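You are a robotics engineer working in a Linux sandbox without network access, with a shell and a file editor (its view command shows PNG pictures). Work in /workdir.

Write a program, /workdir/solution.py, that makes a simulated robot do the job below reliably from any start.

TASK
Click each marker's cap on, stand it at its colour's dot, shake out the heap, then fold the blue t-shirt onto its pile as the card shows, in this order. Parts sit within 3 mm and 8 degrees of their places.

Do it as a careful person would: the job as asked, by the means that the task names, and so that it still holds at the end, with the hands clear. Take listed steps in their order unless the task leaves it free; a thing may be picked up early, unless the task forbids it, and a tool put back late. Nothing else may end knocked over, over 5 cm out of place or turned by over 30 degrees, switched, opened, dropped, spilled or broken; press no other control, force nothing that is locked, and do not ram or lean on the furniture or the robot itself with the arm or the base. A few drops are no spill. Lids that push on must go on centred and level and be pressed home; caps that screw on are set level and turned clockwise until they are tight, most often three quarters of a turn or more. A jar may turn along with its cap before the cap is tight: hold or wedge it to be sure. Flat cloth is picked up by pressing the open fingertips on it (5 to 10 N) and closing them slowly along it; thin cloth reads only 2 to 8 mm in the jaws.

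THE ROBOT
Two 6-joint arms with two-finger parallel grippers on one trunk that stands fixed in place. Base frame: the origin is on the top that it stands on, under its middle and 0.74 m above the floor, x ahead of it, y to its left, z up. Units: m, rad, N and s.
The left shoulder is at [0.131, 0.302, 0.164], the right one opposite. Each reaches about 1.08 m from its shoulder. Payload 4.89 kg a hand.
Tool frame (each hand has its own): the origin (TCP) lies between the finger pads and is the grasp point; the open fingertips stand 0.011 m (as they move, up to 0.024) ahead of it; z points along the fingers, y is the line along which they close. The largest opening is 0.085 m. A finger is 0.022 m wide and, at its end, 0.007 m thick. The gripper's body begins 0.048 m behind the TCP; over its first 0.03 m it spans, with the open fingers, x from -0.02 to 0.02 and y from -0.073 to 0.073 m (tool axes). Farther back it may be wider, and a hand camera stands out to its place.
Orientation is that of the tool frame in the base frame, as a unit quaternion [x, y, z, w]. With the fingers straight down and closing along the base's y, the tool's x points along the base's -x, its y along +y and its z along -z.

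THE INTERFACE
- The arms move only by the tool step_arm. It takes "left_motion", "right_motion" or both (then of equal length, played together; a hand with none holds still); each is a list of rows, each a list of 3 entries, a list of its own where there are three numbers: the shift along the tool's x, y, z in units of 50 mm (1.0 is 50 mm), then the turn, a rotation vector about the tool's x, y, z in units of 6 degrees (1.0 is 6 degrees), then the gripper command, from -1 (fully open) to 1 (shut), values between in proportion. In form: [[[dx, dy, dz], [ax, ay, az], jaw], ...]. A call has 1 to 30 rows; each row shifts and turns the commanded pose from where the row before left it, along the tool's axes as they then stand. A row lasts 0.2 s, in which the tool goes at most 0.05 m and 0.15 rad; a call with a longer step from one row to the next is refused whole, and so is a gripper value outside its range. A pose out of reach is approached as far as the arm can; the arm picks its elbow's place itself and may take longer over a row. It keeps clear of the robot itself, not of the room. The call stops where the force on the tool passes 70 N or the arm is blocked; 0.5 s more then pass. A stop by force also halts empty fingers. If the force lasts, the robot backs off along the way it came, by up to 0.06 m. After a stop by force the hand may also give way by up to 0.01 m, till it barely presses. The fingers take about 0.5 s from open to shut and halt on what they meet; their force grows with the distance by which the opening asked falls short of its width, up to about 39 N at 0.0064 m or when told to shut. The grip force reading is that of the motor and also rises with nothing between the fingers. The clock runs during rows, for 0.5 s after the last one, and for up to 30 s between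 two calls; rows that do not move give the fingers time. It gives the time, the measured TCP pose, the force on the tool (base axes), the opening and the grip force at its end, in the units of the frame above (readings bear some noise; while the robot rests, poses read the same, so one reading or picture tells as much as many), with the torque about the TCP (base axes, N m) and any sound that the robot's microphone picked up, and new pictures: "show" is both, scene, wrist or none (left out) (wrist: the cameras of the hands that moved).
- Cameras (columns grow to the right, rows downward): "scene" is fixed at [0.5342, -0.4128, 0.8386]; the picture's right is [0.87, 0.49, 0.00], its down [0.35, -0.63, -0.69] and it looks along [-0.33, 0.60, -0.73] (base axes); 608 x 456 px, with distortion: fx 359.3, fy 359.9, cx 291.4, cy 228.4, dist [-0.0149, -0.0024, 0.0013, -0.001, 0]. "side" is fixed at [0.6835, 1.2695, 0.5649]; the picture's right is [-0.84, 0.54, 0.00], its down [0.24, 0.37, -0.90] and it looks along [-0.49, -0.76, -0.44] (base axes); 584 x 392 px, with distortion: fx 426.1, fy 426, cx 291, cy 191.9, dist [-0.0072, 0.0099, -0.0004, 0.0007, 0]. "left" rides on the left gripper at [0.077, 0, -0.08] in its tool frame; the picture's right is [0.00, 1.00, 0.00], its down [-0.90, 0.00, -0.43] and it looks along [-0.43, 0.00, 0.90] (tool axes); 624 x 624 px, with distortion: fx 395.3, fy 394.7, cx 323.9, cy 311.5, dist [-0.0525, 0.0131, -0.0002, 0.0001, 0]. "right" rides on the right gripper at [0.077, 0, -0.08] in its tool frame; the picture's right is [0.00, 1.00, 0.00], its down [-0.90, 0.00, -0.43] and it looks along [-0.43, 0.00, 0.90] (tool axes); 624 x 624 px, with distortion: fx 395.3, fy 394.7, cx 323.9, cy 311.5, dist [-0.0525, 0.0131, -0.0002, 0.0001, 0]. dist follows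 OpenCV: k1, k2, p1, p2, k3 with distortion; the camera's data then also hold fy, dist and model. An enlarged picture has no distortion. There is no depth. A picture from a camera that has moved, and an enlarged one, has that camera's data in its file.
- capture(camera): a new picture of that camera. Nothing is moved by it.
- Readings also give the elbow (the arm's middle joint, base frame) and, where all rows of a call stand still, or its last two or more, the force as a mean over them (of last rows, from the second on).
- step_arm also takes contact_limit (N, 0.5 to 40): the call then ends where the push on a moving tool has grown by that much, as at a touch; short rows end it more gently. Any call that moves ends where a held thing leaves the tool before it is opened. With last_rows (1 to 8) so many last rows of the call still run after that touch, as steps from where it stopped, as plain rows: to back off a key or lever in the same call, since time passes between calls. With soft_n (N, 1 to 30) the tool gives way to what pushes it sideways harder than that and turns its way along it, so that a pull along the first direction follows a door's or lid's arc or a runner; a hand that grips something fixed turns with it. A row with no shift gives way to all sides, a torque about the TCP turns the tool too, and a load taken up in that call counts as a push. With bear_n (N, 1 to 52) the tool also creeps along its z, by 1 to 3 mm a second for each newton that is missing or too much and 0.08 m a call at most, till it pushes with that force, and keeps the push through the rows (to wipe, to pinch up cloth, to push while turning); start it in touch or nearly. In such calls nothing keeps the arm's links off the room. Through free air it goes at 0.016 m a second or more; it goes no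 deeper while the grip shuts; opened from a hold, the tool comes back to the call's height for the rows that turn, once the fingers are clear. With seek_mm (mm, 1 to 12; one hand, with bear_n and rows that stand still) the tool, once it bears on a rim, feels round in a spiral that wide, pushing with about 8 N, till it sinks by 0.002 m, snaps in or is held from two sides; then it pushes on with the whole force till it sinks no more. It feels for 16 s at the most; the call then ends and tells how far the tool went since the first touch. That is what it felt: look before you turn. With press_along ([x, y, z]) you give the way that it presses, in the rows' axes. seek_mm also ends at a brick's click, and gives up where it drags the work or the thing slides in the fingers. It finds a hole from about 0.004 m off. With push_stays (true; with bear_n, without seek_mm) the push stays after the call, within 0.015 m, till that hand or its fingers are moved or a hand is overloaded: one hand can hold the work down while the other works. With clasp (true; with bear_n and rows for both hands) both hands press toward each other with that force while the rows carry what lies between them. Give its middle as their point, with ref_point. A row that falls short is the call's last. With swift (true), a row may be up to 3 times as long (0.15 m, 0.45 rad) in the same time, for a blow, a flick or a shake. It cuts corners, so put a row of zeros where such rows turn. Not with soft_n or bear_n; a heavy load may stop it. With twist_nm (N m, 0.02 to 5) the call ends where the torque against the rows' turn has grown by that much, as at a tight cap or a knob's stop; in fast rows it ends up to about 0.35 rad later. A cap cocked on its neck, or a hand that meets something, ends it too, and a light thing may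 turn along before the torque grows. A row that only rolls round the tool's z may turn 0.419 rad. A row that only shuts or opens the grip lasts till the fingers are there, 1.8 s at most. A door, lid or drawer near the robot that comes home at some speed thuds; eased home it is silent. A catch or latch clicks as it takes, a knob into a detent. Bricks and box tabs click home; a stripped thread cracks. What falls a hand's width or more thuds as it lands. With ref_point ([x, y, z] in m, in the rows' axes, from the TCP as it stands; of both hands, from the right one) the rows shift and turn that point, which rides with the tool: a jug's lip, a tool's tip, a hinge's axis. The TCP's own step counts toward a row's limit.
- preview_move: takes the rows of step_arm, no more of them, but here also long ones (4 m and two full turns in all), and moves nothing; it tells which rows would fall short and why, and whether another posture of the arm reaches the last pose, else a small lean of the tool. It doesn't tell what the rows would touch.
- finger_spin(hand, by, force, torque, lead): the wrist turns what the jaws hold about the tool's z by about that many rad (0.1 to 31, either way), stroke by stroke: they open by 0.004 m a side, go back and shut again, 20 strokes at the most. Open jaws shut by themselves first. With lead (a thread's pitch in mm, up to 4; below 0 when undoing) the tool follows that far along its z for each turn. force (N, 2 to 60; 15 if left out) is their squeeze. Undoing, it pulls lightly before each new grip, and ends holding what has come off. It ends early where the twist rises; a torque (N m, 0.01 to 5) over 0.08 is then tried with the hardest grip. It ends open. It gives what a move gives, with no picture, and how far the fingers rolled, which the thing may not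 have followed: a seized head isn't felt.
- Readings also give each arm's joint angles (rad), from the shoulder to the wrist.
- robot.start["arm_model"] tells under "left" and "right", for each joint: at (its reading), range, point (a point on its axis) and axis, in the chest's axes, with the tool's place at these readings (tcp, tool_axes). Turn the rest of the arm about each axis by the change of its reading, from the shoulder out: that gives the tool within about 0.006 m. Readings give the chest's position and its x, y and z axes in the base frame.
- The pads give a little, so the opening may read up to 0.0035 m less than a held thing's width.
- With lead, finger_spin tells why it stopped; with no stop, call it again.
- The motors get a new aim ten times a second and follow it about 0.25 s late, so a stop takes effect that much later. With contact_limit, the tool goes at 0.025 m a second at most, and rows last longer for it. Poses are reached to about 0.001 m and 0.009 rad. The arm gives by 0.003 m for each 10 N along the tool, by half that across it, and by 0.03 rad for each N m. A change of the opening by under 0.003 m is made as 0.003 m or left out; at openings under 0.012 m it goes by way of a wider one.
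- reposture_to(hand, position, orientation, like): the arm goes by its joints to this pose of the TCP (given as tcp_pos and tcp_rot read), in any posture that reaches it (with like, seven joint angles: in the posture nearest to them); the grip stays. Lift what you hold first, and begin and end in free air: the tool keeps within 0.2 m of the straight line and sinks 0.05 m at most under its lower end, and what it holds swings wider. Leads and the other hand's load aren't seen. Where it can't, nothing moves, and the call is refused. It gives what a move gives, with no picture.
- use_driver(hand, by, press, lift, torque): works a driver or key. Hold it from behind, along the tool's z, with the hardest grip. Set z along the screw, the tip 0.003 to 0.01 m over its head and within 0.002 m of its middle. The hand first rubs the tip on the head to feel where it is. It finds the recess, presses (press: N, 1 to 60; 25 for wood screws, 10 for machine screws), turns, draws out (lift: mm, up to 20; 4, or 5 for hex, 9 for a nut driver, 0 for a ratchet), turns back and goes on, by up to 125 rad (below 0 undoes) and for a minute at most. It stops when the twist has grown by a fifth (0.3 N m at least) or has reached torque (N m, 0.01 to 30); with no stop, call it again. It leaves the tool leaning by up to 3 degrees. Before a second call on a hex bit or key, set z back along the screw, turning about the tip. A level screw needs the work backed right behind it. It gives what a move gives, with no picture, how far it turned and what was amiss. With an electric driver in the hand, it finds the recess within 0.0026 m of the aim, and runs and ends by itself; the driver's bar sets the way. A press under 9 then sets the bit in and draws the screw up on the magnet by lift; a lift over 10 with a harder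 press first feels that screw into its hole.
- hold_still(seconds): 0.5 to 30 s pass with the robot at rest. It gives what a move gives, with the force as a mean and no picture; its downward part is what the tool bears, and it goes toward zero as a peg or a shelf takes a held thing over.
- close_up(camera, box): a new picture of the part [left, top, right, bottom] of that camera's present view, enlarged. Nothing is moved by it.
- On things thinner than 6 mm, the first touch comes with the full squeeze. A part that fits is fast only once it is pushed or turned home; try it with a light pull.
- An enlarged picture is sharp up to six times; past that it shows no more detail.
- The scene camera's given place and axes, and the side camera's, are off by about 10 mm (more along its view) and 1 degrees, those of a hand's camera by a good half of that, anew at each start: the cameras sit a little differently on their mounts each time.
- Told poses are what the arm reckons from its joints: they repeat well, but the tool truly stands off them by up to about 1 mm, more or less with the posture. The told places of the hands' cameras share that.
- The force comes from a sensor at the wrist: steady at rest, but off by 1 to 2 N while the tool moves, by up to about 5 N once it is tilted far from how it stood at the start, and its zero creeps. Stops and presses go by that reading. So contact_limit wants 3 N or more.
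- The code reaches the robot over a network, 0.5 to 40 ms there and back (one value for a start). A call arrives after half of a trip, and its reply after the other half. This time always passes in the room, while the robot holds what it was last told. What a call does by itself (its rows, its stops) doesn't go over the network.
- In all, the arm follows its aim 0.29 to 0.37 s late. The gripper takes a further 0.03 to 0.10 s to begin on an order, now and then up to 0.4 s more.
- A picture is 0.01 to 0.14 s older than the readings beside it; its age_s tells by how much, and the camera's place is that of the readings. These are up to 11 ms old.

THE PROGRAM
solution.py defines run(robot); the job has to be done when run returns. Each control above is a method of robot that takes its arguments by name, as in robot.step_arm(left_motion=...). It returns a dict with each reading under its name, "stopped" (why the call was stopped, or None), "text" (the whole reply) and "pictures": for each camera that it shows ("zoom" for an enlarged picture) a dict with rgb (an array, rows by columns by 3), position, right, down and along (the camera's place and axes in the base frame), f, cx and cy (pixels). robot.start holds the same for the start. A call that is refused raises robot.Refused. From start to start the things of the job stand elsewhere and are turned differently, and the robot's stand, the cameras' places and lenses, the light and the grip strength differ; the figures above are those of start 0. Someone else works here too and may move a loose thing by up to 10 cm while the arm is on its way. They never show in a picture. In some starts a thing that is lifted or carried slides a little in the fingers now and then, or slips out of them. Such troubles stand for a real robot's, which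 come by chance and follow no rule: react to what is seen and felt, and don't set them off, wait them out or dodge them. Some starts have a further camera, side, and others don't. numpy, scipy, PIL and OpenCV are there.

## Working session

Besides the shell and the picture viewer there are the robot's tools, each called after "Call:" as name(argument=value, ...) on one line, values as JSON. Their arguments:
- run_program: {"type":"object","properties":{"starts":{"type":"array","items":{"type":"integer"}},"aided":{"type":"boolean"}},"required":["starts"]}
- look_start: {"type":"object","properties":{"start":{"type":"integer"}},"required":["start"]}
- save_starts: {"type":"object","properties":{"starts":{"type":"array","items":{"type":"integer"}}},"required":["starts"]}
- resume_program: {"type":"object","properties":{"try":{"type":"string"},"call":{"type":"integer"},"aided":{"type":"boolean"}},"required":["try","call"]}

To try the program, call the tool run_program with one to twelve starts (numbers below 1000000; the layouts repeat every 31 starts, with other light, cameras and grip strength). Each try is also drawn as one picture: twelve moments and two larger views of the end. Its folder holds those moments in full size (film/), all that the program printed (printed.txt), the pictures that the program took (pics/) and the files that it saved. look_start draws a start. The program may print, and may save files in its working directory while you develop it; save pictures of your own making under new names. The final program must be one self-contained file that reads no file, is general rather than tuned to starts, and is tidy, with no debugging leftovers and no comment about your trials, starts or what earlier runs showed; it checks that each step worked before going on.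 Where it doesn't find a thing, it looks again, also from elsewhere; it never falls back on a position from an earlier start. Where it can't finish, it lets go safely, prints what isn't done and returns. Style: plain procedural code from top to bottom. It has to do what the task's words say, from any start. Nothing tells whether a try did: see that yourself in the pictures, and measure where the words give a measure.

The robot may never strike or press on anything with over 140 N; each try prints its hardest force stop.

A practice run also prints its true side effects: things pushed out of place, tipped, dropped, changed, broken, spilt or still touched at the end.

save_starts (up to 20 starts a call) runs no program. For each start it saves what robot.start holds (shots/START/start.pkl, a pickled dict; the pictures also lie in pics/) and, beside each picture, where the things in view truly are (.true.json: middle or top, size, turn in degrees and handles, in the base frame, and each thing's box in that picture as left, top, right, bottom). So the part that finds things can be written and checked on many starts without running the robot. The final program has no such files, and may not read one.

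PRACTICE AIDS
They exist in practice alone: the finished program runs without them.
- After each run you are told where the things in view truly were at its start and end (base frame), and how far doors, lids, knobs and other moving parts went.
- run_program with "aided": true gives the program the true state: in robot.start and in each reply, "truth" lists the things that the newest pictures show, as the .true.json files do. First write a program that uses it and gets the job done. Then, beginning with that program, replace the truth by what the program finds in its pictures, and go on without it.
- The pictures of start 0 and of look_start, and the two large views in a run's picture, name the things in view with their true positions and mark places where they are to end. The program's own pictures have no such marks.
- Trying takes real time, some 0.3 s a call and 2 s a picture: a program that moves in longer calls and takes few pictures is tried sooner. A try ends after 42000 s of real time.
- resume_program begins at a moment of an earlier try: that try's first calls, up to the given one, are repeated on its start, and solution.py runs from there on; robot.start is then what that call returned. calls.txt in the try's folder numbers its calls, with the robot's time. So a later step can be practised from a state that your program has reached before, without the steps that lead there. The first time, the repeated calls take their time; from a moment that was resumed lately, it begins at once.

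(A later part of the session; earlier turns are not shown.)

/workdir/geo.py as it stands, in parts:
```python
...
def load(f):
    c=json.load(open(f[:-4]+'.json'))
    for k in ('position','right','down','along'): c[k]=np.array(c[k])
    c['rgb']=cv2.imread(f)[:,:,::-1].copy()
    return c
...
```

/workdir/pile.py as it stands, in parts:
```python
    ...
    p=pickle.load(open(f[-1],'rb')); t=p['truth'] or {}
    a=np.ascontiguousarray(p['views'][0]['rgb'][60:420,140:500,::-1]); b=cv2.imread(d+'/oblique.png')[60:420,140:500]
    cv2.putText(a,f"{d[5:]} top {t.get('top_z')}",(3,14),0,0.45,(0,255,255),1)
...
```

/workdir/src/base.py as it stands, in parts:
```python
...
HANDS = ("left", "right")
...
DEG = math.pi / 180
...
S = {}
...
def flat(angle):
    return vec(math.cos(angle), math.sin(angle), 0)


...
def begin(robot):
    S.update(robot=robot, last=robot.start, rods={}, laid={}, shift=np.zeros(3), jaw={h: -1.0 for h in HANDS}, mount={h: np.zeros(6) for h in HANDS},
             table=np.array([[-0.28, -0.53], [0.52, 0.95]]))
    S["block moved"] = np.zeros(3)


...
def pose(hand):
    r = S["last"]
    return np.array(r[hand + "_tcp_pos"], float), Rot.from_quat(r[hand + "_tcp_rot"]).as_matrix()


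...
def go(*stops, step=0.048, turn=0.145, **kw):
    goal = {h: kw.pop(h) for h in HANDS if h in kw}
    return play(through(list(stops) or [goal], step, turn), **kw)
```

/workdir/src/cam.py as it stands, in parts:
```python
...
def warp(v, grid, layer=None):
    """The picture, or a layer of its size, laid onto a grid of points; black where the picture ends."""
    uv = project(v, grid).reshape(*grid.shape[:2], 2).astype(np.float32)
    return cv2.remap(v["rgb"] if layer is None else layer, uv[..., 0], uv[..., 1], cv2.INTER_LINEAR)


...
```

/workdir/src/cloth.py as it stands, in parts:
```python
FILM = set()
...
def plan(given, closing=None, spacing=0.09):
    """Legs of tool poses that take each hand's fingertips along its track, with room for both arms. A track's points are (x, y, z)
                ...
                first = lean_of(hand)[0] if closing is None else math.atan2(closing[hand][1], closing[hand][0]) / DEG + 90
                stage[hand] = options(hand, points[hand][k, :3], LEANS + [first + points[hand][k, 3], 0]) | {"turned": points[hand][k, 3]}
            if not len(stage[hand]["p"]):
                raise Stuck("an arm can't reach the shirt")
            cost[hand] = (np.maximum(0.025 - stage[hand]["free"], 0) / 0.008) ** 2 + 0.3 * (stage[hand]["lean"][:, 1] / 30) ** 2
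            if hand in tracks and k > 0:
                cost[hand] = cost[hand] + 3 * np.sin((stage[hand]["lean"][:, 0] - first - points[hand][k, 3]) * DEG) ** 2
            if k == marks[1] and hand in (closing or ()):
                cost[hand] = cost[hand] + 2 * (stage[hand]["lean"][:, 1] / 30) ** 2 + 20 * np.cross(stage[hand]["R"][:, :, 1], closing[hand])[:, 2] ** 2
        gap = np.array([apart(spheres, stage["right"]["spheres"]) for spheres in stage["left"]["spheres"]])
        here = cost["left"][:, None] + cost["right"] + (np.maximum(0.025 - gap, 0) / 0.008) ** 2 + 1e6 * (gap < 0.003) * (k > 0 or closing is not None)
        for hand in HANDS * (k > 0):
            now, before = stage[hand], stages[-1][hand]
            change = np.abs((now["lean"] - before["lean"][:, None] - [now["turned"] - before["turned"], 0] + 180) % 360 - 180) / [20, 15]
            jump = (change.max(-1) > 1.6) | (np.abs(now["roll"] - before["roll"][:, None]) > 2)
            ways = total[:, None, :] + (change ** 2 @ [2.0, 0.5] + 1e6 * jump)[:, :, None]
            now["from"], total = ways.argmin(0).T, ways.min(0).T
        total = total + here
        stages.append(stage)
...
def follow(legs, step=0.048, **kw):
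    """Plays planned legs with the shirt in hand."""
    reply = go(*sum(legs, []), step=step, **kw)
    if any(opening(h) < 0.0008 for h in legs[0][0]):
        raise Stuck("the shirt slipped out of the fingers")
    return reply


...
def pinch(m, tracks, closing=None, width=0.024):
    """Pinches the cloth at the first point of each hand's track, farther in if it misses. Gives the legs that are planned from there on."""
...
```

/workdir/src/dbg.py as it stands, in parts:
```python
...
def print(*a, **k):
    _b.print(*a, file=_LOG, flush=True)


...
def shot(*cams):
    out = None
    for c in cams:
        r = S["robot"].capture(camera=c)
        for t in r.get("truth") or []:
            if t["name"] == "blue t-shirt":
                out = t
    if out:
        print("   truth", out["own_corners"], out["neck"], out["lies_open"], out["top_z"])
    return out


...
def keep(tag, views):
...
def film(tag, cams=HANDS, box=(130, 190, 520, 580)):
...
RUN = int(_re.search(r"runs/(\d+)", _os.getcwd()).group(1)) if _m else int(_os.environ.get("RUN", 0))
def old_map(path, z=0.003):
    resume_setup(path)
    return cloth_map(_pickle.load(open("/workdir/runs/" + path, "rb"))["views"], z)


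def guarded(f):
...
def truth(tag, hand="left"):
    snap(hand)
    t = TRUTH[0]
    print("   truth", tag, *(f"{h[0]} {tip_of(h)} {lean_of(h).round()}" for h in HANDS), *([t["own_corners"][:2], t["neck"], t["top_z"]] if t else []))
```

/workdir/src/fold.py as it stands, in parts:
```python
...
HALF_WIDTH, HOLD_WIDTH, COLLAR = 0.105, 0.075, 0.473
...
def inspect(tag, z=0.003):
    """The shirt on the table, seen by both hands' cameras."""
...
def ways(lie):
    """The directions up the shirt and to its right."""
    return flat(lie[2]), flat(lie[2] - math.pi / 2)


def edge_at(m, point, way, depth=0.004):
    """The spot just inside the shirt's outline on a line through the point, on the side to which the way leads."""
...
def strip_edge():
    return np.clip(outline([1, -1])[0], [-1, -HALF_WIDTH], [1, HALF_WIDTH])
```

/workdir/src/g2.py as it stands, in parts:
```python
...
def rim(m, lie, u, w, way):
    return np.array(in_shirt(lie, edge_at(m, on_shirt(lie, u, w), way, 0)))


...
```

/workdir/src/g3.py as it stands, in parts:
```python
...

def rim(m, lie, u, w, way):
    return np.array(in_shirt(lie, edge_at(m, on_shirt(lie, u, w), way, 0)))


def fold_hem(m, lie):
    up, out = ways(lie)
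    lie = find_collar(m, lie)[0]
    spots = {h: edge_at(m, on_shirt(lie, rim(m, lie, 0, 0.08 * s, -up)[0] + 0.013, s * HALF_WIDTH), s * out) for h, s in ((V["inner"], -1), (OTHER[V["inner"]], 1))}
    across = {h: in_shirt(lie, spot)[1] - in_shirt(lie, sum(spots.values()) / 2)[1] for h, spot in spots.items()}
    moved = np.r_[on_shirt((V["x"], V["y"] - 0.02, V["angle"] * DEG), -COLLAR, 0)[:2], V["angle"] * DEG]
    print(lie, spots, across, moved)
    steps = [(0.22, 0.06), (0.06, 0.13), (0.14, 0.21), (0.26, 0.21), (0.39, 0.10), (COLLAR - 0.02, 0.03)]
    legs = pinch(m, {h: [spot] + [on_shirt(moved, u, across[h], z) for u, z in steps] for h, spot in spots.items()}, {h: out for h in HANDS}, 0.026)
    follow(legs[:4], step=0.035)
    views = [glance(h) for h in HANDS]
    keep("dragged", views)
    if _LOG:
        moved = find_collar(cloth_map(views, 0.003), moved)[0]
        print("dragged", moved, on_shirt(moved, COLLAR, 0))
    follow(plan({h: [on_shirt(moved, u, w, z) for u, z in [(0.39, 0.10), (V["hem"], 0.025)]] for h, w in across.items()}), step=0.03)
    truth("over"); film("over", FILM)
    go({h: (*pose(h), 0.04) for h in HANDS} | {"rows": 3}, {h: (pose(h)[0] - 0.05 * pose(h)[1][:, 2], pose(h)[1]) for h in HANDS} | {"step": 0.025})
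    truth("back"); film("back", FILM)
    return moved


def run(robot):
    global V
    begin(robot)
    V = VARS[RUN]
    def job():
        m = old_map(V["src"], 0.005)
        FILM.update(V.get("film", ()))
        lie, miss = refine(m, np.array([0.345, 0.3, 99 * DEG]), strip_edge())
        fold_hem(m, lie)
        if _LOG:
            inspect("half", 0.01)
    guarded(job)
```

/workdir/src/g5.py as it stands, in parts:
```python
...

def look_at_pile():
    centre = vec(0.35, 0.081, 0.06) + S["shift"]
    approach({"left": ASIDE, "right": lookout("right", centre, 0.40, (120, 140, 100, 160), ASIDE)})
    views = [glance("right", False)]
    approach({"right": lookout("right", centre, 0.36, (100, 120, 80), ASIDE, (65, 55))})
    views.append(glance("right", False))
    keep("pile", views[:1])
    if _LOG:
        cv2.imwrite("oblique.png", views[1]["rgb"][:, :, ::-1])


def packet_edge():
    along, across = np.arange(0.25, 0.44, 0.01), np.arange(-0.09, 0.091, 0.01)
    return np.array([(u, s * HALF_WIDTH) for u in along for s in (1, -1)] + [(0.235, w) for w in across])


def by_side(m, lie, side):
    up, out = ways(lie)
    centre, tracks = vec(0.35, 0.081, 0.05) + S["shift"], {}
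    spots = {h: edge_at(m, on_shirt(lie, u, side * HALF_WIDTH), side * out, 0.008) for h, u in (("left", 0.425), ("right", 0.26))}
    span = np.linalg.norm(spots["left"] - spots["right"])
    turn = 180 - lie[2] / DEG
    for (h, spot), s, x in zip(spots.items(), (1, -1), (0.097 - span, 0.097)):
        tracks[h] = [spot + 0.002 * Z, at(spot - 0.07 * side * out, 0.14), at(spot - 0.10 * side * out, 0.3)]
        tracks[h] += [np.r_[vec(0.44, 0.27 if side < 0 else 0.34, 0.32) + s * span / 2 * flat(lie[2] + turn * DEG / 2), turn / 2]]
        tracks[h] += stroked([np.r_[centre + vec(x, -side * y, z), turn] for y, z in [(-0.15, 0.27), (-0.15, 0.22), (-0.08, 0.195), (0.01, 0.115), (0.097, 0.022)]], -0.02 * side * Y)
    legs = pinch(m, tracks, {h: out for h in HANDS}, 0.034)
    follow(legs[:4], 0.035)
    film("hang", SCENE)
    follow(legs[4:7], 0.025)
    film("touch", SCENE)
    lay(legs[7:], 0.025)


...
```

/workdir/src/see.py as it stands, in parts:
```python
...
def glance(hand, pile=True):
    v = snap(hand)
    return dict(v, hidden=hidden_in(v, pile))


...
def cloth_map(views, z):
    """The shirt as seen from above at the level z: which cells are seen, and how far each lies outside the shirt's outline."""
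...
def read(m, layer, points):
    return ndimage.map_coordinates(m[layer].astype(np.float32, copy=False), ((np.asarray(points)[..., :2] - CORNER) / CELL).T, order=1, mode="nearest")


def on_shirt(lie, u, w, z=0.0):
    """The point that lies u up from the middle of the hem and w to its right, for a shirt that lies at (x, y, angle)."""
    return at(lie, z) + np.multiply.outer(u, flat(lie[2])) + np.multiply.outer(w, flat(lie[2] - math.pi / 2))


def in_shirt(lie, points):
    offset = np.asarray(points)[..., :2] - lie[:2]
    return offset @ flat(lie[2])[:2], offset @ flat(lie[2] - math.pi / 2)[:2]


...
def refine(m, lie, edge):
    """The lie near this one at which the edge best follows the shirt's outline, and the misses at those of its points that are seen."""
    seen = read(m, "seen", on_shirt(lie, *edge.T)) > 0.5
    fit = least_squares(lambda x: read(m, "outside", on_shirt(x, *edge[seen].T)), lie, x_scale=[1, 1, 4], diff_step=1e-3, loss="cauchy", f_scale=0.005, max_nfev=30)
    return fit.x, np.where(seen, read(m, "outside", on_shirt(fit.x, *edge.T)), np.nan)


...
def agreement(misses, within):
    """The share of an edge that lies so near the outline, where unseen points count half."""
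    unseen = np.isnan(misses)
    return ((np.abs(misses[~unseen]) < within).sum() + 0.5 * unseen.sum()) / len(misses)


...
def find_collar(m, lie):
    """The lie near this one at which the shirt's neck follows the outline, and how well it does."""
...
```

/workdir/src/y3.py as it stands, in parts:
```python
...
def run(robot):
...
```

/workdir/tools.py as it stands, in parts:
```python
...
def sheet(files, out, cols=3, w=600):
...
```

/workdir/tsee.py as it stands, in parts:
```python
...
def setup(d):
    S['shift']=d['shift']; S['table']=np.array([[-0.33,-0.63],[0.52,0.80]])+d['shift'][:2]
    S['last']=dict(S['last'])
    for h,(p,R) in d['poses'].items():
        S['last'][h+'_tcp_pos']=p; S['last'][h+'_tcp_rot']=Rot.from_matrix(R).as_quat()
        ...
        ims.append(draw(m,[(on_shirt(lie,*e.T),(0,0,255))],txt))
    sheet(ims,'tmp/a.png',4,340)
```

View /workdir/runs/060_start0/film.png

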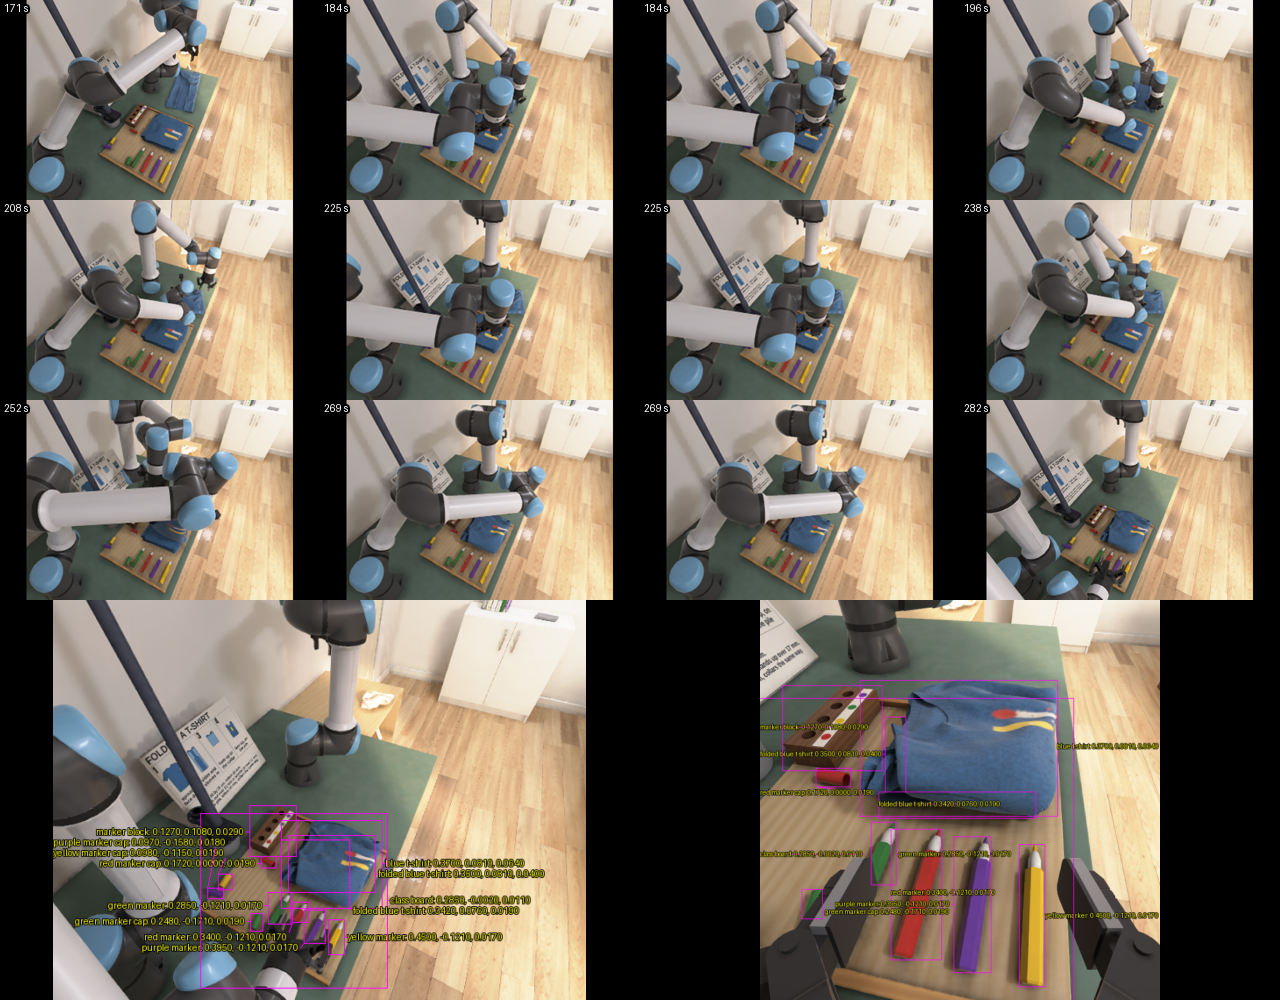

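```bash
cd /workdir && cat > ptop.py <<'EOF'
"""ptop.py run...: rectified top views of the pile with the pile's true outline, and the oblique view"""
from tsee import *
import os
ims=[]
for r in sys.argv[1:]:
  for f in sorted(glob.glob(f'runs/{r}*/v*pile*.pkl')):
    d=pickle.load(open(f,'rb')); setup(d); t=d['truth'] or {}
    c=np.array([0.35,0.081])+d['shift'][:2]; half=0.17; n=390
    g=np.dstack([*np.meshgrid(c[0]+np.linspace(-half,half,n),c[1]+np.linspace(-half,half,n),indexing='ij'),np.full((n,n),0.066)])
    im=np.ascontiguousarray(warp(d['views'][0],g)[:,:,::-1])
    px=lambda p: tuple(int(x) for x in (((np.array(p[:2])-c)/half/2+0.5)*n)[::-1])
    cv2.rectangle(im,px(c-[0.122,0.1075]),px(c+[0.122,0.1075]),(0,255,255),1)
    for p in t.get('own_corners',[])+[t.get('neck',c)]: cv2.circle(im,px(p),3,(0,0,255),-1)
    cv2.putText(im,f"{f[5:-4].replace('start','')} top {t.get('top_z')}",(3,13),0,0.45,(0,255,255),1)
    ims.append(im)
    o=os.path.dirname(f)+'/oblique.png'
    if os.path.exists(o) and f==sorted(glob.glob(os.path.dirname(f)+'/v*pile*.pkl'))[-1]: ims.append(cv2.resize(cv2.imread(o)[60:420,140:500],(n,n)))
sheet(ims,'tmp/a.png',min(len(ims),4),390)
EOF
python ptop.py 060 040; cat tsee.py; cat src/rods.py src/markers.py src/y3.py
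```

```text
import sys, pickle, numpy as np, time, glob, cv2
from tools import sheet
G={}
exec(''.join(open('src/'+f).read() for f in ['base.py','kin.py','cam.py','rods.py','markers.py','cloth.py','see.py']),G)
globals().update(G)
np.set_printoptions(precision=3,suppress=True,linewidth=200)
class R_: start=pickle.load(open('shots/0/start.pkl','rb'))
begin(R_)
def setup(d):
    S['shift']=d['shift']; S['table']=np.array([[-0.33,-0.63],[0.52,0.80]])+d['shift'][:2]
    S['last']=dict(S['last'])
    for h,(p,R) in d['poses'].items():
        S['last'][h+'_tcp_pos']=p; S['last'][h+'_tcp_rot']=Rot.from_matrix(R).as_quat()
def draw(m,marks=(),text='',box=None):
    im=np.ascontiguousarray(m['rgb'][:,:,::-1]); im[(np.abs(m['outside'])<0.0012)&m['seen']]=(255,255,255)
    for pts,col in marks:
        for p in np.reshape(pts,(-1,3)): cv2.circle(im,tuple(((p[:2]-CORNER)/CELL).round().astype(int)[::-1].tolist()),1,col,-1)
    lo=((np.array(box or [-0.1,0.18])+[0,S['shift'][1]]-CORNER)/CELL).astype(int)
    im=im[lo[0]:lo[0]+360,lo[1]:lo[1]+340].copy()
    for k,t in enumerate(text.split('\n')): cv2.putText(im,t,(3,13+14*k),0,0.42,(0,255,255),1)
    return im
if __name__=='__main__':
    ims=[]
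    for f in [f for a in sys.argv[1:] for f in sorted(glob.glob(a))]:
        d=pickle.load(open(f,'rb')); setup(d)
        views=d.get('views') or [dict(d['v'],hidden=hidden_in(d['v'],True))]
        t=time.time(); m=cloth_map(views,0.003); t1=time.time()
        if m is None: print(f,'none'); continue
        res=[(match(m,*side_piece(s)),s) for s in (1,-1)]
        (lie,miss),s=max(res,key=lambda r:agreement(r[0][1],0.008))
        e=outline([1,-1])[0]; l2,m2=refine(m,lie,e)
        txt=f"{f[5:].replace('start','')[:-4]} s{s} {[round(agreement(r[0][1],0.008),2) for r in res]}\nflat {agreement(m2,0.012):.2f} print {print_area(m)*1e4:.0f} ang {lie[2]/DEG:.0f}"
        print(txt.replace('\n',' '),f'{t1-t:.1f} {time.time()-t1:.1f}')
        ims.append(draw(m,[(on_shirt(lie,*e.T),(0,0,255))],txt))
    sheet(ims,'tmp/a.png',4,340)


LENGTHS = {"cap": 0.042, "marker": 0.100, "capped": 0.142}
RADIUS = 0.0091
COMPASS = np.array([flat(k * math.pi / 12)[:2] for k in range(24)]).T


def ends(rod):
    return rod["centre"] - rod["axis"] * rod["length"] / 2, rod["centre"] + rod["axis"] * rod["length"] / 2


def outline_miss(v, blob, a, b):
    """By how many pixels the patch reaches past the outline of a rod from a to b, in each direction."""
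    axis = unit(b - a)
    miss = (blob @ COMPASS).max(0) - (project(v, np.vstack([ring(a, axis, RADIUS), ring(b, axis, RADIUS)])) @ COMPASS).max(0)
    return miss - 0.8 * np.clip(miss.mean(), -2.0, 0.5)


def fit_rod(sights, middle, axis, length):
    """The lying or standing rod whose outline best matches the patches in these views, and the miss that is left, in metres."""
    def rod(x):
        return {"centre": x[:3], "axis": spin(Z, x[3]) @ axis, "length": x[4] if axis[2] == 0 else length}

    def misses(x):
        return np.concatenate([outline_miss(v, blob, *ends(rod(x))) * np.linalg.norm(middle - v["place"]) / v["lens"][0, 0] for v, blob in sights])

    fit = least_squares(misses, np.r_[middle, 0, length], x_scale=[0.01, 0.01, 0.01, 0.3, 0.01], max_nfev=25)
    return dict(rod(fit.x), miss=np.sqrt(np.mean(fit.fun ** 2)))


def hulls(v, colour):
    whole = [b for b in blobs(v, colour) if b.min() > 1 and b.max() < len(v["rgb"]) - 2]
    return [cv2.convexHull(b.astype(np.int32))[:, 0].astype(float) for b in whole]


def guess(v, hull, z):
    points = on_level(v, hull, z)
    (x, y), sides, angle = cv2.minAreaRect((points[:, :2] * 1000).astype(np.float32))
    return vec(x, y, z * 1000) / 1000, flat((angle + 90 * (sides[1] > sides[0])) * DEG), max(sides) / 1000, min(sides) / 1000


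def find_rods(views):
    """Caps, markers and capped markers that lie about, by colour and kind; a marker's axis points to its tip."""
    rods = {}
    for colour in COLOURS:
        seen = [[(v, h, *guess(v, h, 0.018)) for h in hulls(v, colour)] for v in views]
        seen = [[s for s in group if 0.016 < s[4] < 0.18 and 0.012 < s[5] < 0.04] for group in seen]
        for one, two in itertools.combinations(seen, 2):
            for first, second in itertools.product(one, two):
                middle, axis, length = first[2:5]
                if unit(middle - first[0]["place"]) @ unit(middle - second[0]["place"]) > 0.98:
                    continue
                if np.linalg.norm(middle - second[2]) > 0.025 or abs(length - second[4]) > 0.04:
                    continue
                tries = [(middle, axis, length - 0.004)] + [(at(middle, 0.03), -Z, LENGTHS["cap"])] * (length < 0.06)
                rod = min((fit_rod([first[:2], second[:2]], *t) for t in tries), key=lambda r: r["miss"] + 0.1 * max(0, 0.036 - r["length"]))
                kind = min(LENGTHS, key=lambda k: abs(LENGTHS[k] - rod["length"]))
                rod["miss"] += 0.1 * abs(LENGTHS[kind] - rod["length"])
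                if rod["miss"] < rods.get((colour, kind), {"miss": 0.002})["miss"] and 0.002 < rod["centre"][2] < 0.04:
                    rods[colour, kind] = settle(dict(rod, colour=colour, kind=kind, length=LENGTHS[kind]), [first[0], second[0]])
    return rods


def settle(rod, views):
    """The rod set exactly on what bears it, and turned so that its axis points to the tip or the cap."""
    floor = 0.009 if on_board(rod["centre"], 0.002) else 0.0
    rest = floor + (rod["length"] / 2 if rod["axis"][2] else 0.008 if rod["kind"] == "marker" else 0.009)
    rod["level"] = abs(rod["centre"][2] - rest) < 0.005
    if rod["level"]:
        rod["centre"] = at(rod["centre"], rest)
    if rod["kind"] == "marker":
        beyond = np.linspace(0.054, 0.066, 7)[:, None] * rod["axis"]
        tint = [sum(np.hypot(*chroma(sample(v, rod["centre"] + side * beyond))).mean() for v in views) for side in (1, -1)]
        rod["axis"] = rod["axis"] * (1 if tint[0] < tint[1] else -1)
    if rod["kind"] == "capped" and rod["axis"] @ S["laid"].get(rod["colour"], Y) < 0:
        rod["axis"] = -rod["axis"]
    return rod


def on_board(p, margin):
    return np.all(np.abs(p[:2] - S["shift"][:2] - [0.285, -0.002]) < np.array([0.2, 0.215]) + margin)


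def refit(v, rod):
    """The rod's place in one more view, or None if it isn't there."""
    def placed(x):
        return dict(rod, centre=rod["centre"] + at(x, 0), axis=spin(Z, x[2]) @ rod["axis"])

    scale = np.linalg.norm(rod["centre"] - v["place"]) / v["lens"][0, 0]
    for hull in hulls(v, rod["colour"]):
        offset = guess(v, hull, rod["centre"][2])[0] - rod["centre"]
        if np.linalg.norm(offset) < 0.02:
            fit = least_squares(lambda x: outline_miss(v, hull, *ends(placed(x))) * scale, at(offset, 0), x_scale=[0.01, 0.01, 0.3], max_nfev=25)
            if np.sqrt(np.mean(fit.fun ** 2)) < 0.0015:
                return placed(fit.x)
    return None


PARK = {"left": (vec(0.34, 0.72, 0.32), tool(180, 0)), "right": (vec(0.50, -0.30, 0.30), tool(180, 0))}


def hover_over(p, R):
    return p - 0.045 * R[:, 2] + 0.03 * Z, R


def look_from(hand, target, choices, distance=0.3):
    """A picture of the target from the first of these (heading, tilt) choices that the arm has room for."""
    for heading, tilt in choices:
        p, R = aim(target, tool(heading, tilt), distance)
        if room(hand, p, R) > 0.012:
            travel(hand, p, R, OPEN, high=0.12)
            return [snap(hand)]
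    return []


def park(hand):
    travel(hand, *PARK[hand], high=0.12)


def set_up_cameras():
    """Finds the marker block and measures, from its dots, how both hand cameras sit."""
    park("left")
    for place in [(0.42, -0.03, 0.40), (0.36, 0.10, 0.34), (0.40, -0.12, 0.34)]:
        travel("right", vec(*place), tool(180, 24))
        views = [snap("right")]
        dots = find_dots(views[0])
        if len(dots) == len(COLOURS):
            break
    else:
        raise Stuck("the marker block's dots aren't found")
    middle = on_level(views[0], list(dots.values()), BLOCK_TOP).mean(0)
    for hand, turn, start in (("right", 1, 180), ("left", -1, 155)):
        S["table"] = np.array([[-0.33, -0.63], [0.52, 0.80]]) + middle[:2] - [0.1475, 0.108]
        for heading, tilt, distance, across in [(0, 12, 0.30, 0), (0, 45, 0.22, 0), (-55, 30, 0.21, 0.15), (5, 28, 0.24, -0.3)]:
            p, R = aim(middle, tool(start + turn * heading, tilt), distance, across, 0.1)
            if room(hand, p, R) > 0.005:
                travel(hand, p, R)
                views.append(snap(hand))
        park(hand)
    if fit_mounts(views) > 1.5:
        raise Stuck("the views of the dots don't agree")
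    S["shift"] = at(np.mean(list(S["dots"].values()), axis=0) - [0.1475, 0.108, 0], 0)
    S["table"] = np.array([[-0.33, -0.63], [0.52, 0.80]]) + S["shift"][:2]


def survey(colours):
    """Looks over the board, from more and more sides, till each of these colours' marker and cap are found."""
    ways = [((0.33, -0.10), 180, 22, 0.36), ((0.15, -0.12), 180, 10, 0.33), ((0.30, -0.12), 215, 38, 0.30), ((0.15, -0.12), 140, 35, 0.30),
            ((0.05, -0.04), 140, 12, 0.30), ((0.05, -0.04), 200, 30, 0.34), ((0.05, -0.17), 190, 30, 0.30), ((0.05, -0.02), 100, 25, 0.30),
            ((0.35, -0.28), 200, 15, 0.35), ((0.35, -0.28), 150, 40, 0.35), ((0.35, 0.15), 140, 15, 0.35), ((0.35, 0.15), 190, 40, 0.35)]
    views = []
    park("left")
    for k, (target, heading, tilt, distance) in enumerate(ways):
        views += look_from("right", at(target, 0.02) + S["shift"], [(heading + d, tilt + e) for e in (0, 15) for d in (0, -20, 20, -40)], distance)
        if k >= 3 and k % 2:
            S["rods"] = {key: rod for key, rod in S["rods"].items() if rod["kind"] == "standing"} | find_rods(views)
            print("survey", k, *[f"\n   {key} {r['centre']} {r['axis']} {r['miss']:.4f} {r['level']}" for key, r in S["rods"].items()])
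            if all((c, "capped") in S["rods"] or {(c, "cap"), (c, "marker")} <= set(S["rods"]) for c in colours):
                return


def grasps(rod, hand, spots, leans, lengthwise=False):
    """Ways to take the rod at these spots along it, with the fingers along each lean: (clearance, place, axes, opening)."""
    found = []
    for z, spot, side in itertools.product(leans, spots, (1, -1)):
        if abs(z @ rod["axis"]) > (0.3 if lengthwise else 0.85):
            continue
        across = unit(np.cross(z, rod["axis"]))
        R = frame(z - (z @ rod["axis"]) * rod["axis"], side * rod["axis"]) if lengthwise else frame(z, side * across)
        point = rod["centre"] + spot * (across if lengthwise else rod["axis"])
        size = rod["length"] if lengthwise else 0.0185
        free = min(room(hand, *pose_) for pose_ in [(point - 0.017 * R[:, 2], R), hover_over(point - 0.017 * R[:, 2], R)])
        slant = abs(R[:, 2] @ rod["axis"])
        for depth, gap in itertools.product((0.016, 0.012, 0.009, 0.0078, 0.0068) if free > 0.004 else (), (0.008, 0.003)):
            p = point - (tip_ahead(size) - 0.0036 - (depth - 0.0036 - 0.0074 * slant) / math.sqrt(1 - slant ** 2)) * R[:, 2]
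            near = min(clutter(*hand_balls(p, R, w), but=[(rod["colour"], rod["kind"])]) for w in (size, size + 2 * gap))
            if near > 0.001:
                found.append((min(free, 0.03) / 3 + min(depth, 0.009) + gap + 0.008 * -R[2, 2] - 0.3 * abs(spot - spots[0]), p, R, size + 2 * gap))
                break
    return sorted(found, key=lambda g: -g[0])


def lean(heading, tilt):
    return tool(heading, tilt)[:, 2]


def pick(hand, rod, p, R, width):
    """Takes the rod; gives its middle and axis in the tool's axes, or None if it isn't in the fingers."""
    travel(hand, *hover_over(p, R), max(width, 0.04), high=0.10)
    seen = refit(snap(hand), rod)
    if seen is None:
        print("not there")
        return None
    turn = spin(Z, math.atan2(np.cross(rod["axis"], seen["axis"])[2], rod["axis"] @ seen["axis"]))
    p, R = seen["centre"] + turn @ (p - rod["centre"]), turn @ R
    print("pick", hand, rod["colour"], rod["kind"], "moved", seen["centre"] - rod["centre"], "z", R[:, 2], "x", R[:, 0], width)
    go({hand: (p - 0.03 * R[:, 2], R, width), "rows": 3})
    reply = go({hand: (p, R), "step": 0.005}, contact_limit=5)
    if reply["stopped"] and np.linalg.norm(pose(hand)[0] - p) > 0.003:
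        go({hand: hover_over(p, R)})
        return None
    grip(hand, 0.0)
    q, Q = pose(hand)
    go({hand: (q + 0.015 * Z, Q), "step": 0.008}, {hand: (at(q, max(0.085, q[2] + 0.02)), Q)})
    say("lifted")
    del S["rods"][rod["colour"], rod["kind"]]
    if not holds(hand):
        grip(hand, 0.04)
        return None
    centre = Q.T @ (seen["centre"] - q)
    return dict(rod, centre=centre * [1, 0, 1], axis=Q.T @ seen["axis"])


def grip(hand, width):
    go({hand: (*pose(hand), width)})


def holds(hand):
    return opening(hand) > 0.01


def holding(held, centre, axis, roll=0.0):
    """The tool pose that gives the held rod this middle and axis, with the fingers rolled by so much from their steepest."""
    mine = frame(held["axis"], Z if abs(held["axis"][2]) < 0.99 else X)
    R = spin(axis, roll * DEG) @ frame(axis, -Z if abs(axis[2]) < 0.99 else X) @ mine.T
    return centre - R @ held["centre"], R


def rod_balls(rod):
    a, b = ends(rod)
    return np.linspace(a, b + 0.03 * rod["axis"] * (rod["kind"] == "marker"), 8), np.full(8, 0.0095)


def lay_down(hand, held, wish=None):
    """Puts the held rod down flat where there is room, as near as can be to the wished (middle, axis)."""
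    best = (-np.inf,)
    spots = [(vec(x, y, 0) + S["shift"], flat(a * DEG)) for x in (0.15, 0.19, 0.23, 0.285, 0.34, 0.395, 0.45) for y in (-0.16, -0.115, -0.07) for a in range(0, 360, 45)]
    for k, (spot, axis) in enumerate([wish] * (wish is not None) + spots):
        rod = dict(held, centre=at(spot, 0.0192), axis=axis)
        p, R = holding(held, rod["centre"], axis)
        centres, radii = rod_balls(rod)
        space = clutter(centres + 0.004 * Z, radii), clutter(*hand_balls(p + 0.003 * Z, R, opening(hand) + 0.012))
        if min(space) > 0.0:
            wide = min(clutter(centres + 0.012 * Z, radii + 0.0), 0.012) + min([np.linalg.norm(r["centre"] - spot) for r in S["rods"].values()] + [0.07])
            free = min(room(hand, p, R), room(hand, at(hover_over(p, R)[0], 0.11), R))
            both = min(free, 0.03) + min(np.linalg.norm((spot - ARM_BASE)[:2]), 0.33) / 2
            score = wide + both + (wish is not None and k == 0)
            if free > 0.005 and score > best[0]:
                best = (score, p, R, rod)
    if len(best) == 1:
        raise Stuck("there is no room to put a thing down")
    _, p, R, rod = best
    travel(hand, p + 0.02 * Z, R, high=0.085)
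    go({hand: (p - 0.002 * Z, R), "step": 0.004}, contact_limit=3)
    say("laid")
    grip(hand, opening(hand) + 0.014)
    go({hand: (pose(hand)[0] - 0.03 * R[:, 2], R)}, {hand: (at(hover_over(p, R)[0], 0.11), R)})
    S["rods"][rod["colour"], rod["kind"]] = dict(rod, level=True)
    S["laid"][rod["colour"]] = rod["axis"]


def take_cap(colour):
    """The cap in a hand, held across: (hand, cap), or None where it first had to be moved or was missed."""
    rod = S["rods"][colour, "cap"]
    leans = [lean(h, t) for t in (0, 15, 30, 45, 57) for h in range(0, 360, 30 if t else 360)]
    for hand, lengthwise in itertools.product(("right", "left"), (False, True)[:1 + (rod["axis"][2] == 0)]):
        ways = grasps(rod, hand, (0, 0.006, -0.006), leans, lengthwise)
        if ways:
            held = pick(hand, rod, *ways[0][1:])
            if held and (lengthwise or not rod["level"]):
                lay_down(hand, held)
                return None
            return held and (hand, held)
    raise Stuck(f"the {colour} cap can't be reached")


def meeting(cap_hand, cap, marker):
    """Where the two hands bring cap and marker together: the joint's place, the marker's way, and each hand's roll."""
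    joint, hand = vec(0.34, -0.11, 0.085) + S["shift"], OTHER[cap_hand]
    best = (-np.inf,)
    for heading, mine, theirs in itertools.product(range(0, 360, 30), (-40, -20, 0, 20, 40), (-40, -20, 0, 20, 40)):
        way = flat(heading * DEG)
        if way[1] * (1 if hand == "left" else -1) > 0.01:
            continue
        a, b = holding(marker, joint - 0.05 * way, way, mine), holding(cap, joint + 0.021 * way, -way, theirs)
        score = min(room(hand, *a, b), room(cap_hand, *b, a), 0.05) - 0.0001 * (abs(mine) + abs(theirs))
        if score > best[0]:
            (c, r), (d, s) = hand_balls(*a, 0.03), hand_balls(*b, 0.04)
            score = min(score, (np.linalg.norm(c[:, None] - d[None], axis=2) - r[:, None] - s[None]).min(), 3 * clutter(c, r), 3 * clutter(d, s),
                        room(cap_hand, b[0] + 0.06 * way, b[1], a))
            best = max(best, (score, way, a, b), key=lambda m: m[0])
    print("meeting", best[0], best[1], best[2][1][:, 2], best[3][1][:, 2])
    return best[1:]


def click_cap(colour):
    taken = take_cap(colour)
    if not taken:
        return False
    cap_hand, cap = taken
    hand = OTHER[cap_hand]
    v = snap(cap_hand)
    cap["axis"] = cap["axis"] * mouth_side(v, cap_hand, cap)
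    rod = S["rods"][colour, "marker"]
    step_aside(cap_hand)
    ways = grasps(rod, hand, (-0.015,), [-Z])
    marker = pick(hand, rod, *ways[0][1:])
    assert marker
    for turn in range(2):
        way, a, b = meeting(cap_hand, cap, marker)
        travel(hand, *a, high=0.085)
        travel(cap_hand, b[0] + 0.045 * way, b[1], high=0.085)
        r = go({cap_hand: (b[0] - 0.004 * way, b[1]), "step": 0.004}, contact_limit=4)
        say("touch"); print("short by", (pose(cap_hand)[0] - b[0]) @ way)
        if (pose(cap_hand)[0] - b[0]) @ way < 0.02:
            break
        go({cap_hand: (b[0] + 0.07 * way, b[1])})
        step_aside(cap_hand)
        cap["axis"] = -cap["axis"]
    base = pose(cap_hand)[0]
    out = []
    for k in range(1, 13):
        r = go({cap_hand: (pose(cap_hand)[0] - 0.002 * way, b[1])}) if MODE == 0 else call("step_arm", **{cap_hand + "_motion": [[[0, 0, 0], [0, 0, 0], 1.0]] * 8}, bear_n=10 + 5 * k, press_along=(b[1].T @ -way).tolist())
        out.append(f"{force(cap_hand) @ way:.0f}/{force(hand) @ way:.0f}N {1000 * (pose(cap_hand)[0] - pose(hand)[0] - b[0] + a[0]) @ way:.1f}" + ("SNAP" if r.get("heard") else ""))
        if r.get("heard") or (MODE and k > 6):
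            break
    print("PUSH", colour, S["last"][hand + "_grip_force"], *out, sep=" | ")
    go({cap_hand: (pose(cap_hand)[0] + 0.004 * way, b[1])})
    grip(cap_hand, 0.035)
    p, R = pose(cap_hand)
    go({cap_hand: (p - 0.05 * R[:, 2], R)})
    step_aside(cap_hand)
    capped = dict(marker, kind="capped", length=LENGTHS["capped"], centre=marker["centre"] + 0.021 * marker["axis"])
    lay_down(hand, capped, (rod["centre"] + 0.021 * rod["axis"], rod["axis"]))
    step_aside(hand)
    return True


def step_aside(hand):
    travel(hand, vec(0.47, -0.39, 0.10) + S["shift"] if hand == "right" else vec(0.48, 0.33, 0.10), tool(180, 0), high=0.085)


def mouth_side(v, hand, cap):
    """1 if the held cap's axis points to its mouth, else -1: the end that faces the camera is either a plain disc or a ring."""
    p, R = pose(hand)
    centre, axis = p + R @ cap["centre"], R @ cap["axis"]
    side = 1 if axis @ (v["place"] - centre) > 0 else -1
    plain = []
    for slide in np.linspace(-0.004, 0.004, 9):
        end = centre + side * axis * (0.021 + slide)
        disc = sample(v, np.vstack([ring(end, axis, r) for r in (0.002, 0.004, 0.0055, 0.007)]))
        beyond = sample(v, ring(end + side * axis * 0.003, axis, 0.0091))
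        plain.append((tinted(disc, cap["colour"]).mean(), tinted(beyond, cap["colour"]).mean(), np.log(disc.max(1) + 6).std()))
    print("mouth", side, *[f"{a:.2f}/{b:.2f}/{c:.3f}" for a, b, c in plain])
    return -side if min([c for a, b, c in plain if a > 0.95 and b < 0.7] + [1]) < 0.06 else side


def stand(colour):
    rod, hand = S["rods"][colour, "capped"], "right"
    hole = S["dots"][colour] - 0.0283 * X
    best = (-np.inf,)
    for tilt in (40, 30):
        for score, p, R, width in grasps(rod, hand, (0.02, 0.035), [unit(-Z - math.tan(tilt * DEG) * rod["axis"])]):
            held = dict(rod, centre=R.T @ (rod["centre"] - p), axis=R.T @ rod["axis"])
            for roll in range(0, 360, 15):
                q, Q = holding(held, at(hole, 0.015 + 0.071), Z, roll)
                free = min(room(hand, q, Q), room(hand, q + 0.06 * Z, Q), 3 * clutter(*hand_balls(q, Q, 0.026)), 0.04)
                best = max(best, (free + score / 10, p, R, width, roll), key=lambda b: b[0])
    print("stand", colour, best[0], best[4])
    held = pick(hand, rod, *best[1:4])
    if not held:
        return False
    q, Q = holding(held, at(hole, BLOCK_TOP + 0.071), Z, best[4])
    p, R = pose(hand)
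    travel(hand, at(p, 0.19), R)
    travel(hand, q + 0.04 * Z + 0.05 * unit(at(-Q[:, 2], 0)), Q)
    go({hand: (q + 0.025 * Z, Q)}, {hand: (q + 0.005 * Z, Q), "step": 0.01})
    snap(hand)
    go({hand: (q - 0.02 * Z, Q), "step": 0.003}, contact_limit=3)
    say("touch"); print("sunk", q - pose(hand)[0])
    if q[2] - pose(hand)[0][2] < 0.008:
        r = call("step_arm", **{hand + "_motion": [[[0, 0, 0], [0, 0, 0], 1.0]] * 3}, bear_n=6, seek_mm=4, press_along=(Q.T @ -Z).tolist())
        say("seek"); print("sunk", q - pose(hand)[0])
        snap(hand)
    p, Q = pose(hand)
    go({hand: (at(p, q[2] - 0.045), Q), "step": 0.004}, contact_limit=4)
    say("down"); print("sunk", q - pose(hand)[0])
    grip(hand, 0.026)
    p, Q = pose(hand)
    go({hand: (p + 0.04 * unit(at(-Q[:, 2], 0)), Q), "step": 0.015}, {hand: (at(p + 0.09 * unit(at(-Q[:, 2], 0)), 0.18), Q)})
    S["rods"][colour, "standing"] = dict(rod, kind="standing", centre=at(hole, 0.085), axis=Z)
    return True


def slide_block(by):
    end = S["dots"]["red"] - vec(0.0205, 0.012, 0.024)
    R = tool(270, -35)
    p = end - 0.008 * R[:, 2]
    print("room", room("right", p, R), room("right", p + by, R))
    travel("right", p - 0.06 * R[:, 2], R, OPEN, high=0.10)
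    go(right=(p, R), step=0.01, contact_limit=5); say("at block")
    grip("right", 0.064); say("gripped")
    go(right=(p + by, R), step=0.005, contact_limit=12); say("slid")
    grip("right", OPEN)
    go(right=(pose("right")[0] - 0.07 * R[:, 2], R))


def run(robot):
    global MODE
    MODE = START % 2
    begin(robot)
    try:
        set_up_cameras()
        survey(COLOURS)
        for colour in COLOURS:
            for attempt in range(3):
                try:
                    if click_cap(colour):
                        break
                except Stuck as e:
                    print("STUCK", e)
                    if holds("left") and opening("left") < 0.02 or holds("right") and opening("right") < 0.02:
                        raise
                    break
                survey([colour])
        travel("left", vec(0.0, 0.80, 0.30), tool(250, 0))
        slide_block(vec(0, -0.09, 0))
        look_from("right", at(S["dots"]["yellow"], 0.06), [(170, 30)])
    except Exception as e:
        import traceback
        print("CRASH", traceback.format_exc()[-600:])
```

View /workdir/tmp/a.png

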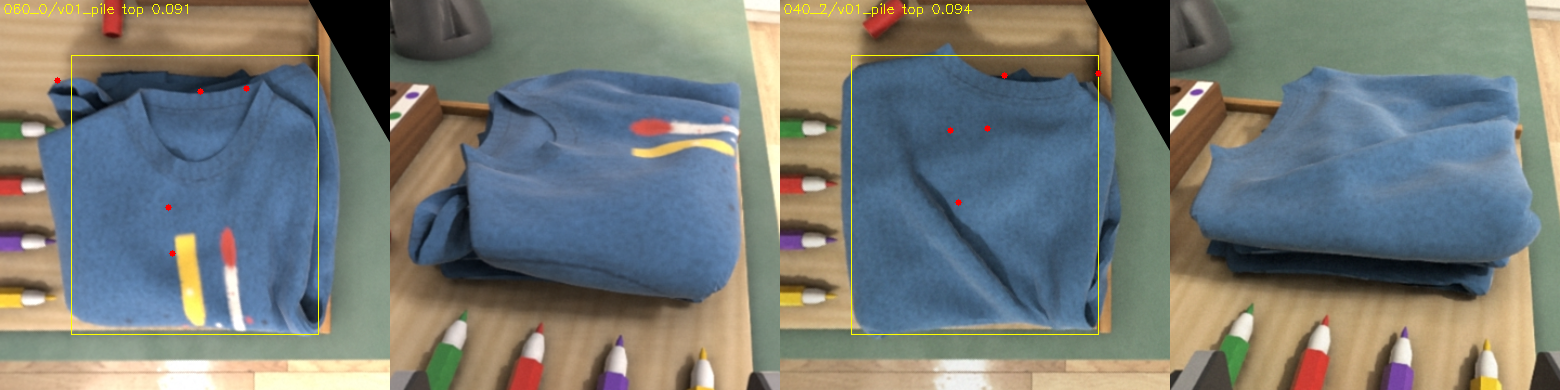

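```bash
cd /workdir && python - <<'EOF'
s=open('src/cloth.py').read()
s=s.replace('''closing[hand])[:, 2] ** 2
''','''closing[hand])[:, 2] ** 2
                cost[hand] = cost[hand] - S.get("prefer", 0) * np.cos((stage[hand]["lean"][:, 0] - first) * DEG)
''')
open('src/cloth.py','w').write(s)
g=open('src/g5.py').read()
head='''
SRC = "050_start0/v02_strip.pkl"
VARS = {62: dict(alpha=45, yaw=90, hem=0.435, film=HANDS), 63: dict(alpha=15, yaw=140, hem=0.435, film=HANDS)}
SCENE = [("scene", (230, 60, 530, 360))]
'''
body=g[g.index('def look_at_pile'):g.index('def run(')].replace('0.097 - span, 0.097','0.1 - span, 0.1').replace('    film("hang", SCENE)\n','').replace('    film("touch", SCENE)\n','').replace('("left", 0.425)','("left", 0.435)')
tail='''def rim(m, lie, u, w, way):
    return np.array(in_shirt(lie, edge_at(m, on_shirt(lie, u, w), way, 0)))


def fold_hem(m, lie):
    up, out = ways(lie)
    lie = find_collar(m, lie)[0]
    sides = {"right": -1, "left": 1}
    spots = {h: edge_at(m, on_shirt(lie, rim(m, lie, 0, 0.08 * s, -up)[0] + 0.010, s * HALF_WIDTH), s * out, 0.006) for h, s in sides.items()}
    across = {h: in_shirt(lie, spot)[1] - in_shirt(lie, sum(spots.values()) / 2)[1] for h, spot in spots.items()}
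    moved = np.r_[on_shirt((0.35, 0.455, 106 * DEG), -COLLAR, 0)[:2], 106 * DEG]
    steps = [(0.22, 0.06, 0), (0.06, 0.13, 0), (0.14, 0.21, 0.2), (0.26, 0.21, 0.5), (0.38, 0.10, 0.9), (V["hem"], 0.03, 1)]
    closing = {h: flat(lie[2] - math.pi / 2 - s * V["alpha"] * DEG) * -s * (-1) for h, s in sides.items()}
    S["prefer"] = 3
    legs = pinch(m, {h: [spot] + [np.r_[on_shirt(moved, u, across[h], z), -sides[h] * V["yaw"] * t] for u, z, t in steps] for h, spot in spots.items()}, closing, 0.028)
    S["prefer"] = 0
    print("leans", *[f"{h[0]}{np.round([math.atan2(-R[0, 1], R[1, 1]) / DEG + 180, math.asin(R[2, 0]) / DEG])}" for leg in legs for h, (p, R) in leg[-1].items()])
    follow(legs[:4], step=0.035)
    views = [glance(h) for h in HANDS]
    keep("dragged", views)
    if _LOG:
        moved, score = find_collar(cloth_map(views, 0.003), moved)
        print("dragged", moved, score, on_shirt(moved, 0.476, 0))
    follow(plan({h: [np.r_[on_shirt(moved, u, w, z), -sides[h] * V["yaw"] * t] for u, z, t in [(0.38, 0.10, 0.4), (V["hem"], 0.025, 0.5)]] for h, w in across.items()}), step=0.03)
    truth("over"); film("over", FILM)
    go({h: (*pose(h), 0.04) for h in HANDS} | {"rows": 3}, {h: (pose(h)[0] - 0.05 * pose(h)[1][:, 2], pose(h)[1]) for h in HANDS} | {"step": 0.025})
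    truth("back"); film("back", FILM)
    return moved


def run(robot):
    global V
    begin(robot)
    V = VARS[RUN]
    def job():
        m = old_map(SRC, 0.005)
        FILM.update(V.get("film", ()))
        lie, miss = refine(m, np.array([0.345, 0.3, 99 * DEG]), strip_edge())
        lie = fold_hem(m, lie)
        if _LOG:
            m = inspect("half", 0.01)
            lie, miss = refine(m, lie, packet_edge())
            print(lie, agreement(miss, 0.006))
            by_side(m, lie, -1)
            look_at_pile()
    guarded(job)
'''
tail=tail.replace(' * -s * (-1) for h, s',' * s for h, s')
open('src/g6.py','w').write(head+'\n\n'+body+tail)
EOF
./mk.sh base.py kin.py cam.py dbg.py rods.py markers.py cloth.py see.py fold.py g6.py && python dry3.py 050_start0/v02_strip.pkl 62 63 | cut -c1-330
```

```text
!! pinch right [0.259 0.285 0.011] [144.  30.] left [0.435 0.325 0.011] [234.  15.] cost 22
!! leans l[234.  15.] r[144.   0.] l[234.  15.] r[144.   0.] l[216.  15.] r[162.   0.] l[189.  15.] r[189.   0.] l[153.  15.] r[245. -15.] l[144.  15.] r[274. -30.]
!!    truth over l [0.448 0.444 0.025] [144.  15.] r [0.273 0.393 0.025] [274. -30.] [[0.031, 0.87, -0.038], [0.028, 0.948, -0.039]] [0.12, 1.029, -0.038] 0.088
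!!    truth back l [0.459 0.436 0.075] [144.  15.] r [0.274 0.367 0.07 ] [274. -30.] [[0.031, 0.87, -0.038], [0.028, 0.948, -0.039]] [0.12, 1.029, -0.038] 0.088
!! time 21.7
!! pinch right [0.256 0.283 0.011] [114.  30.] left [0.433 0.322 0.011] [264.  -0.] cost 17
!! leans l[264.  15.] r[114.   0.] l[264.  15.] r[114.   0.] l[236.  15.] r[142.   0.] l[194.  15.] r[184.   0.] l[138.  15.] r[240. -15.] l[124.  15.] r[274. -30.]
!!    truth over l [0.448 0.444 0.025] [124.  15.] r [0.273 0.393 0.025] [274. -30.] [[0.031, 0.87, -0.038], [0.028, 0.948, -0.039]] [0.12, 1.029, -0.038] 0.088
!!    truth back l [0.456 0.433 0.075] [124.  15.] r [0.274 0.367 0.07 ] [274. -30.] [[0.031, 0.87, -0.038], [0.028, 0.948, -0.039]] [0.12, 1.029, -0.038] 0.088
!! time 22.5
```

Call:
resume_program(try="050_start0", call=88, aided=true)

```text
start 0: the program ran to its end; ended at 280 s after 49 calls; force stops 0; side effects: none; picture: runs/062_start0/film.png
truly, at the start (base frame, m): red marker middle [0.34, -0.121, 0.017], turned 105.0 degrees; yellow marker middle [0.45, -0.121, 0.017], turned 105.0 degrees; green marker middle [0.285, -0.121, 0.017], turned 105.0 degrees; purple marker middle [0.395, -0.121, 0.017], turned 105.0 degrees; red marker cap middle [0.172, -0.002, 0.019], turned 171.0 degrees; yellow marker cap middle [0.1, -0.115, 0.019], turned -92.0 degrees; green marker cap middle [0.25, -0.17, 0.019], turned -82.0 degrees; purple marker cap middle [0.097, -0.161, 0.019], turned 22.0 degrees; blue t-shirt middle [0.051, 0.949, -0.005], its own corners (two of the hem, then the upper outer ends) [[0.031, 0.87, -0.038], [0.028, 0.948, -0.039], [0.151, 0.946, -0.039], [-0.032, 0.903, -0.037]], the middle of its top edge [0.12, 1.029, -0.038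], 17% lying open; folded blue t-shirt middle [0.35, 0.081, 0.04], turned 91.0 degrees; folded blue t-shirt middle [0.342, 0.076, 0.019], turned 89.0 degrees; class board middle [0.285, -0.002, 0.011], turned 90.0 degrees
truly, at the end (base frame, m): red marker middle [0.34, -0.121, 0.017], turned 103.0 degrees; yellow marker middle [0.45, -0.121, 0.017], turned 148.0 degrees; green marker middle [0.285, -0.121, 0.017], turned 103.0 degrees; purple marker middle [0.395, -0.121, 0.017], turned 103.0 degrees; red marker cap middle [0.172, 0.0, 0.019], turned 88.0 degrees; yellow marker cap middle [0.098, -0.115, 0.019], turned -175.0 degrees; green marker cap middle [0.248, -0.171, 0.019], turned -167.0 degrees; purple marker cap middle [0.097, -0.158, 0.018], turned 102.0 degrees; blue t-shirt middle [0.427, 0.059, 0.053], its own corners (two of the hem, then the upper outer ends) [[0.257, -0.041, 0.025], [0.257, 0.137, 0.057], [0.443, -0.006, 0.059], [0.52, 0.06, 0.002]], the middle of its top edge [0.454, -0.073, 0.045], 38% lying open; class board middle [0.285, -0.002, 0.011], turned 90.0 degrees; folded blue t-shirt middle [0.351, 0.078, 0.04], turned 91.0 degrees; folded blue t-shirt middle [0.342, 0.076, 0.019], turned 89.0 degrees; marker block middle [0.127, 0.108, 0.029], turned 90.0 degrees
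```

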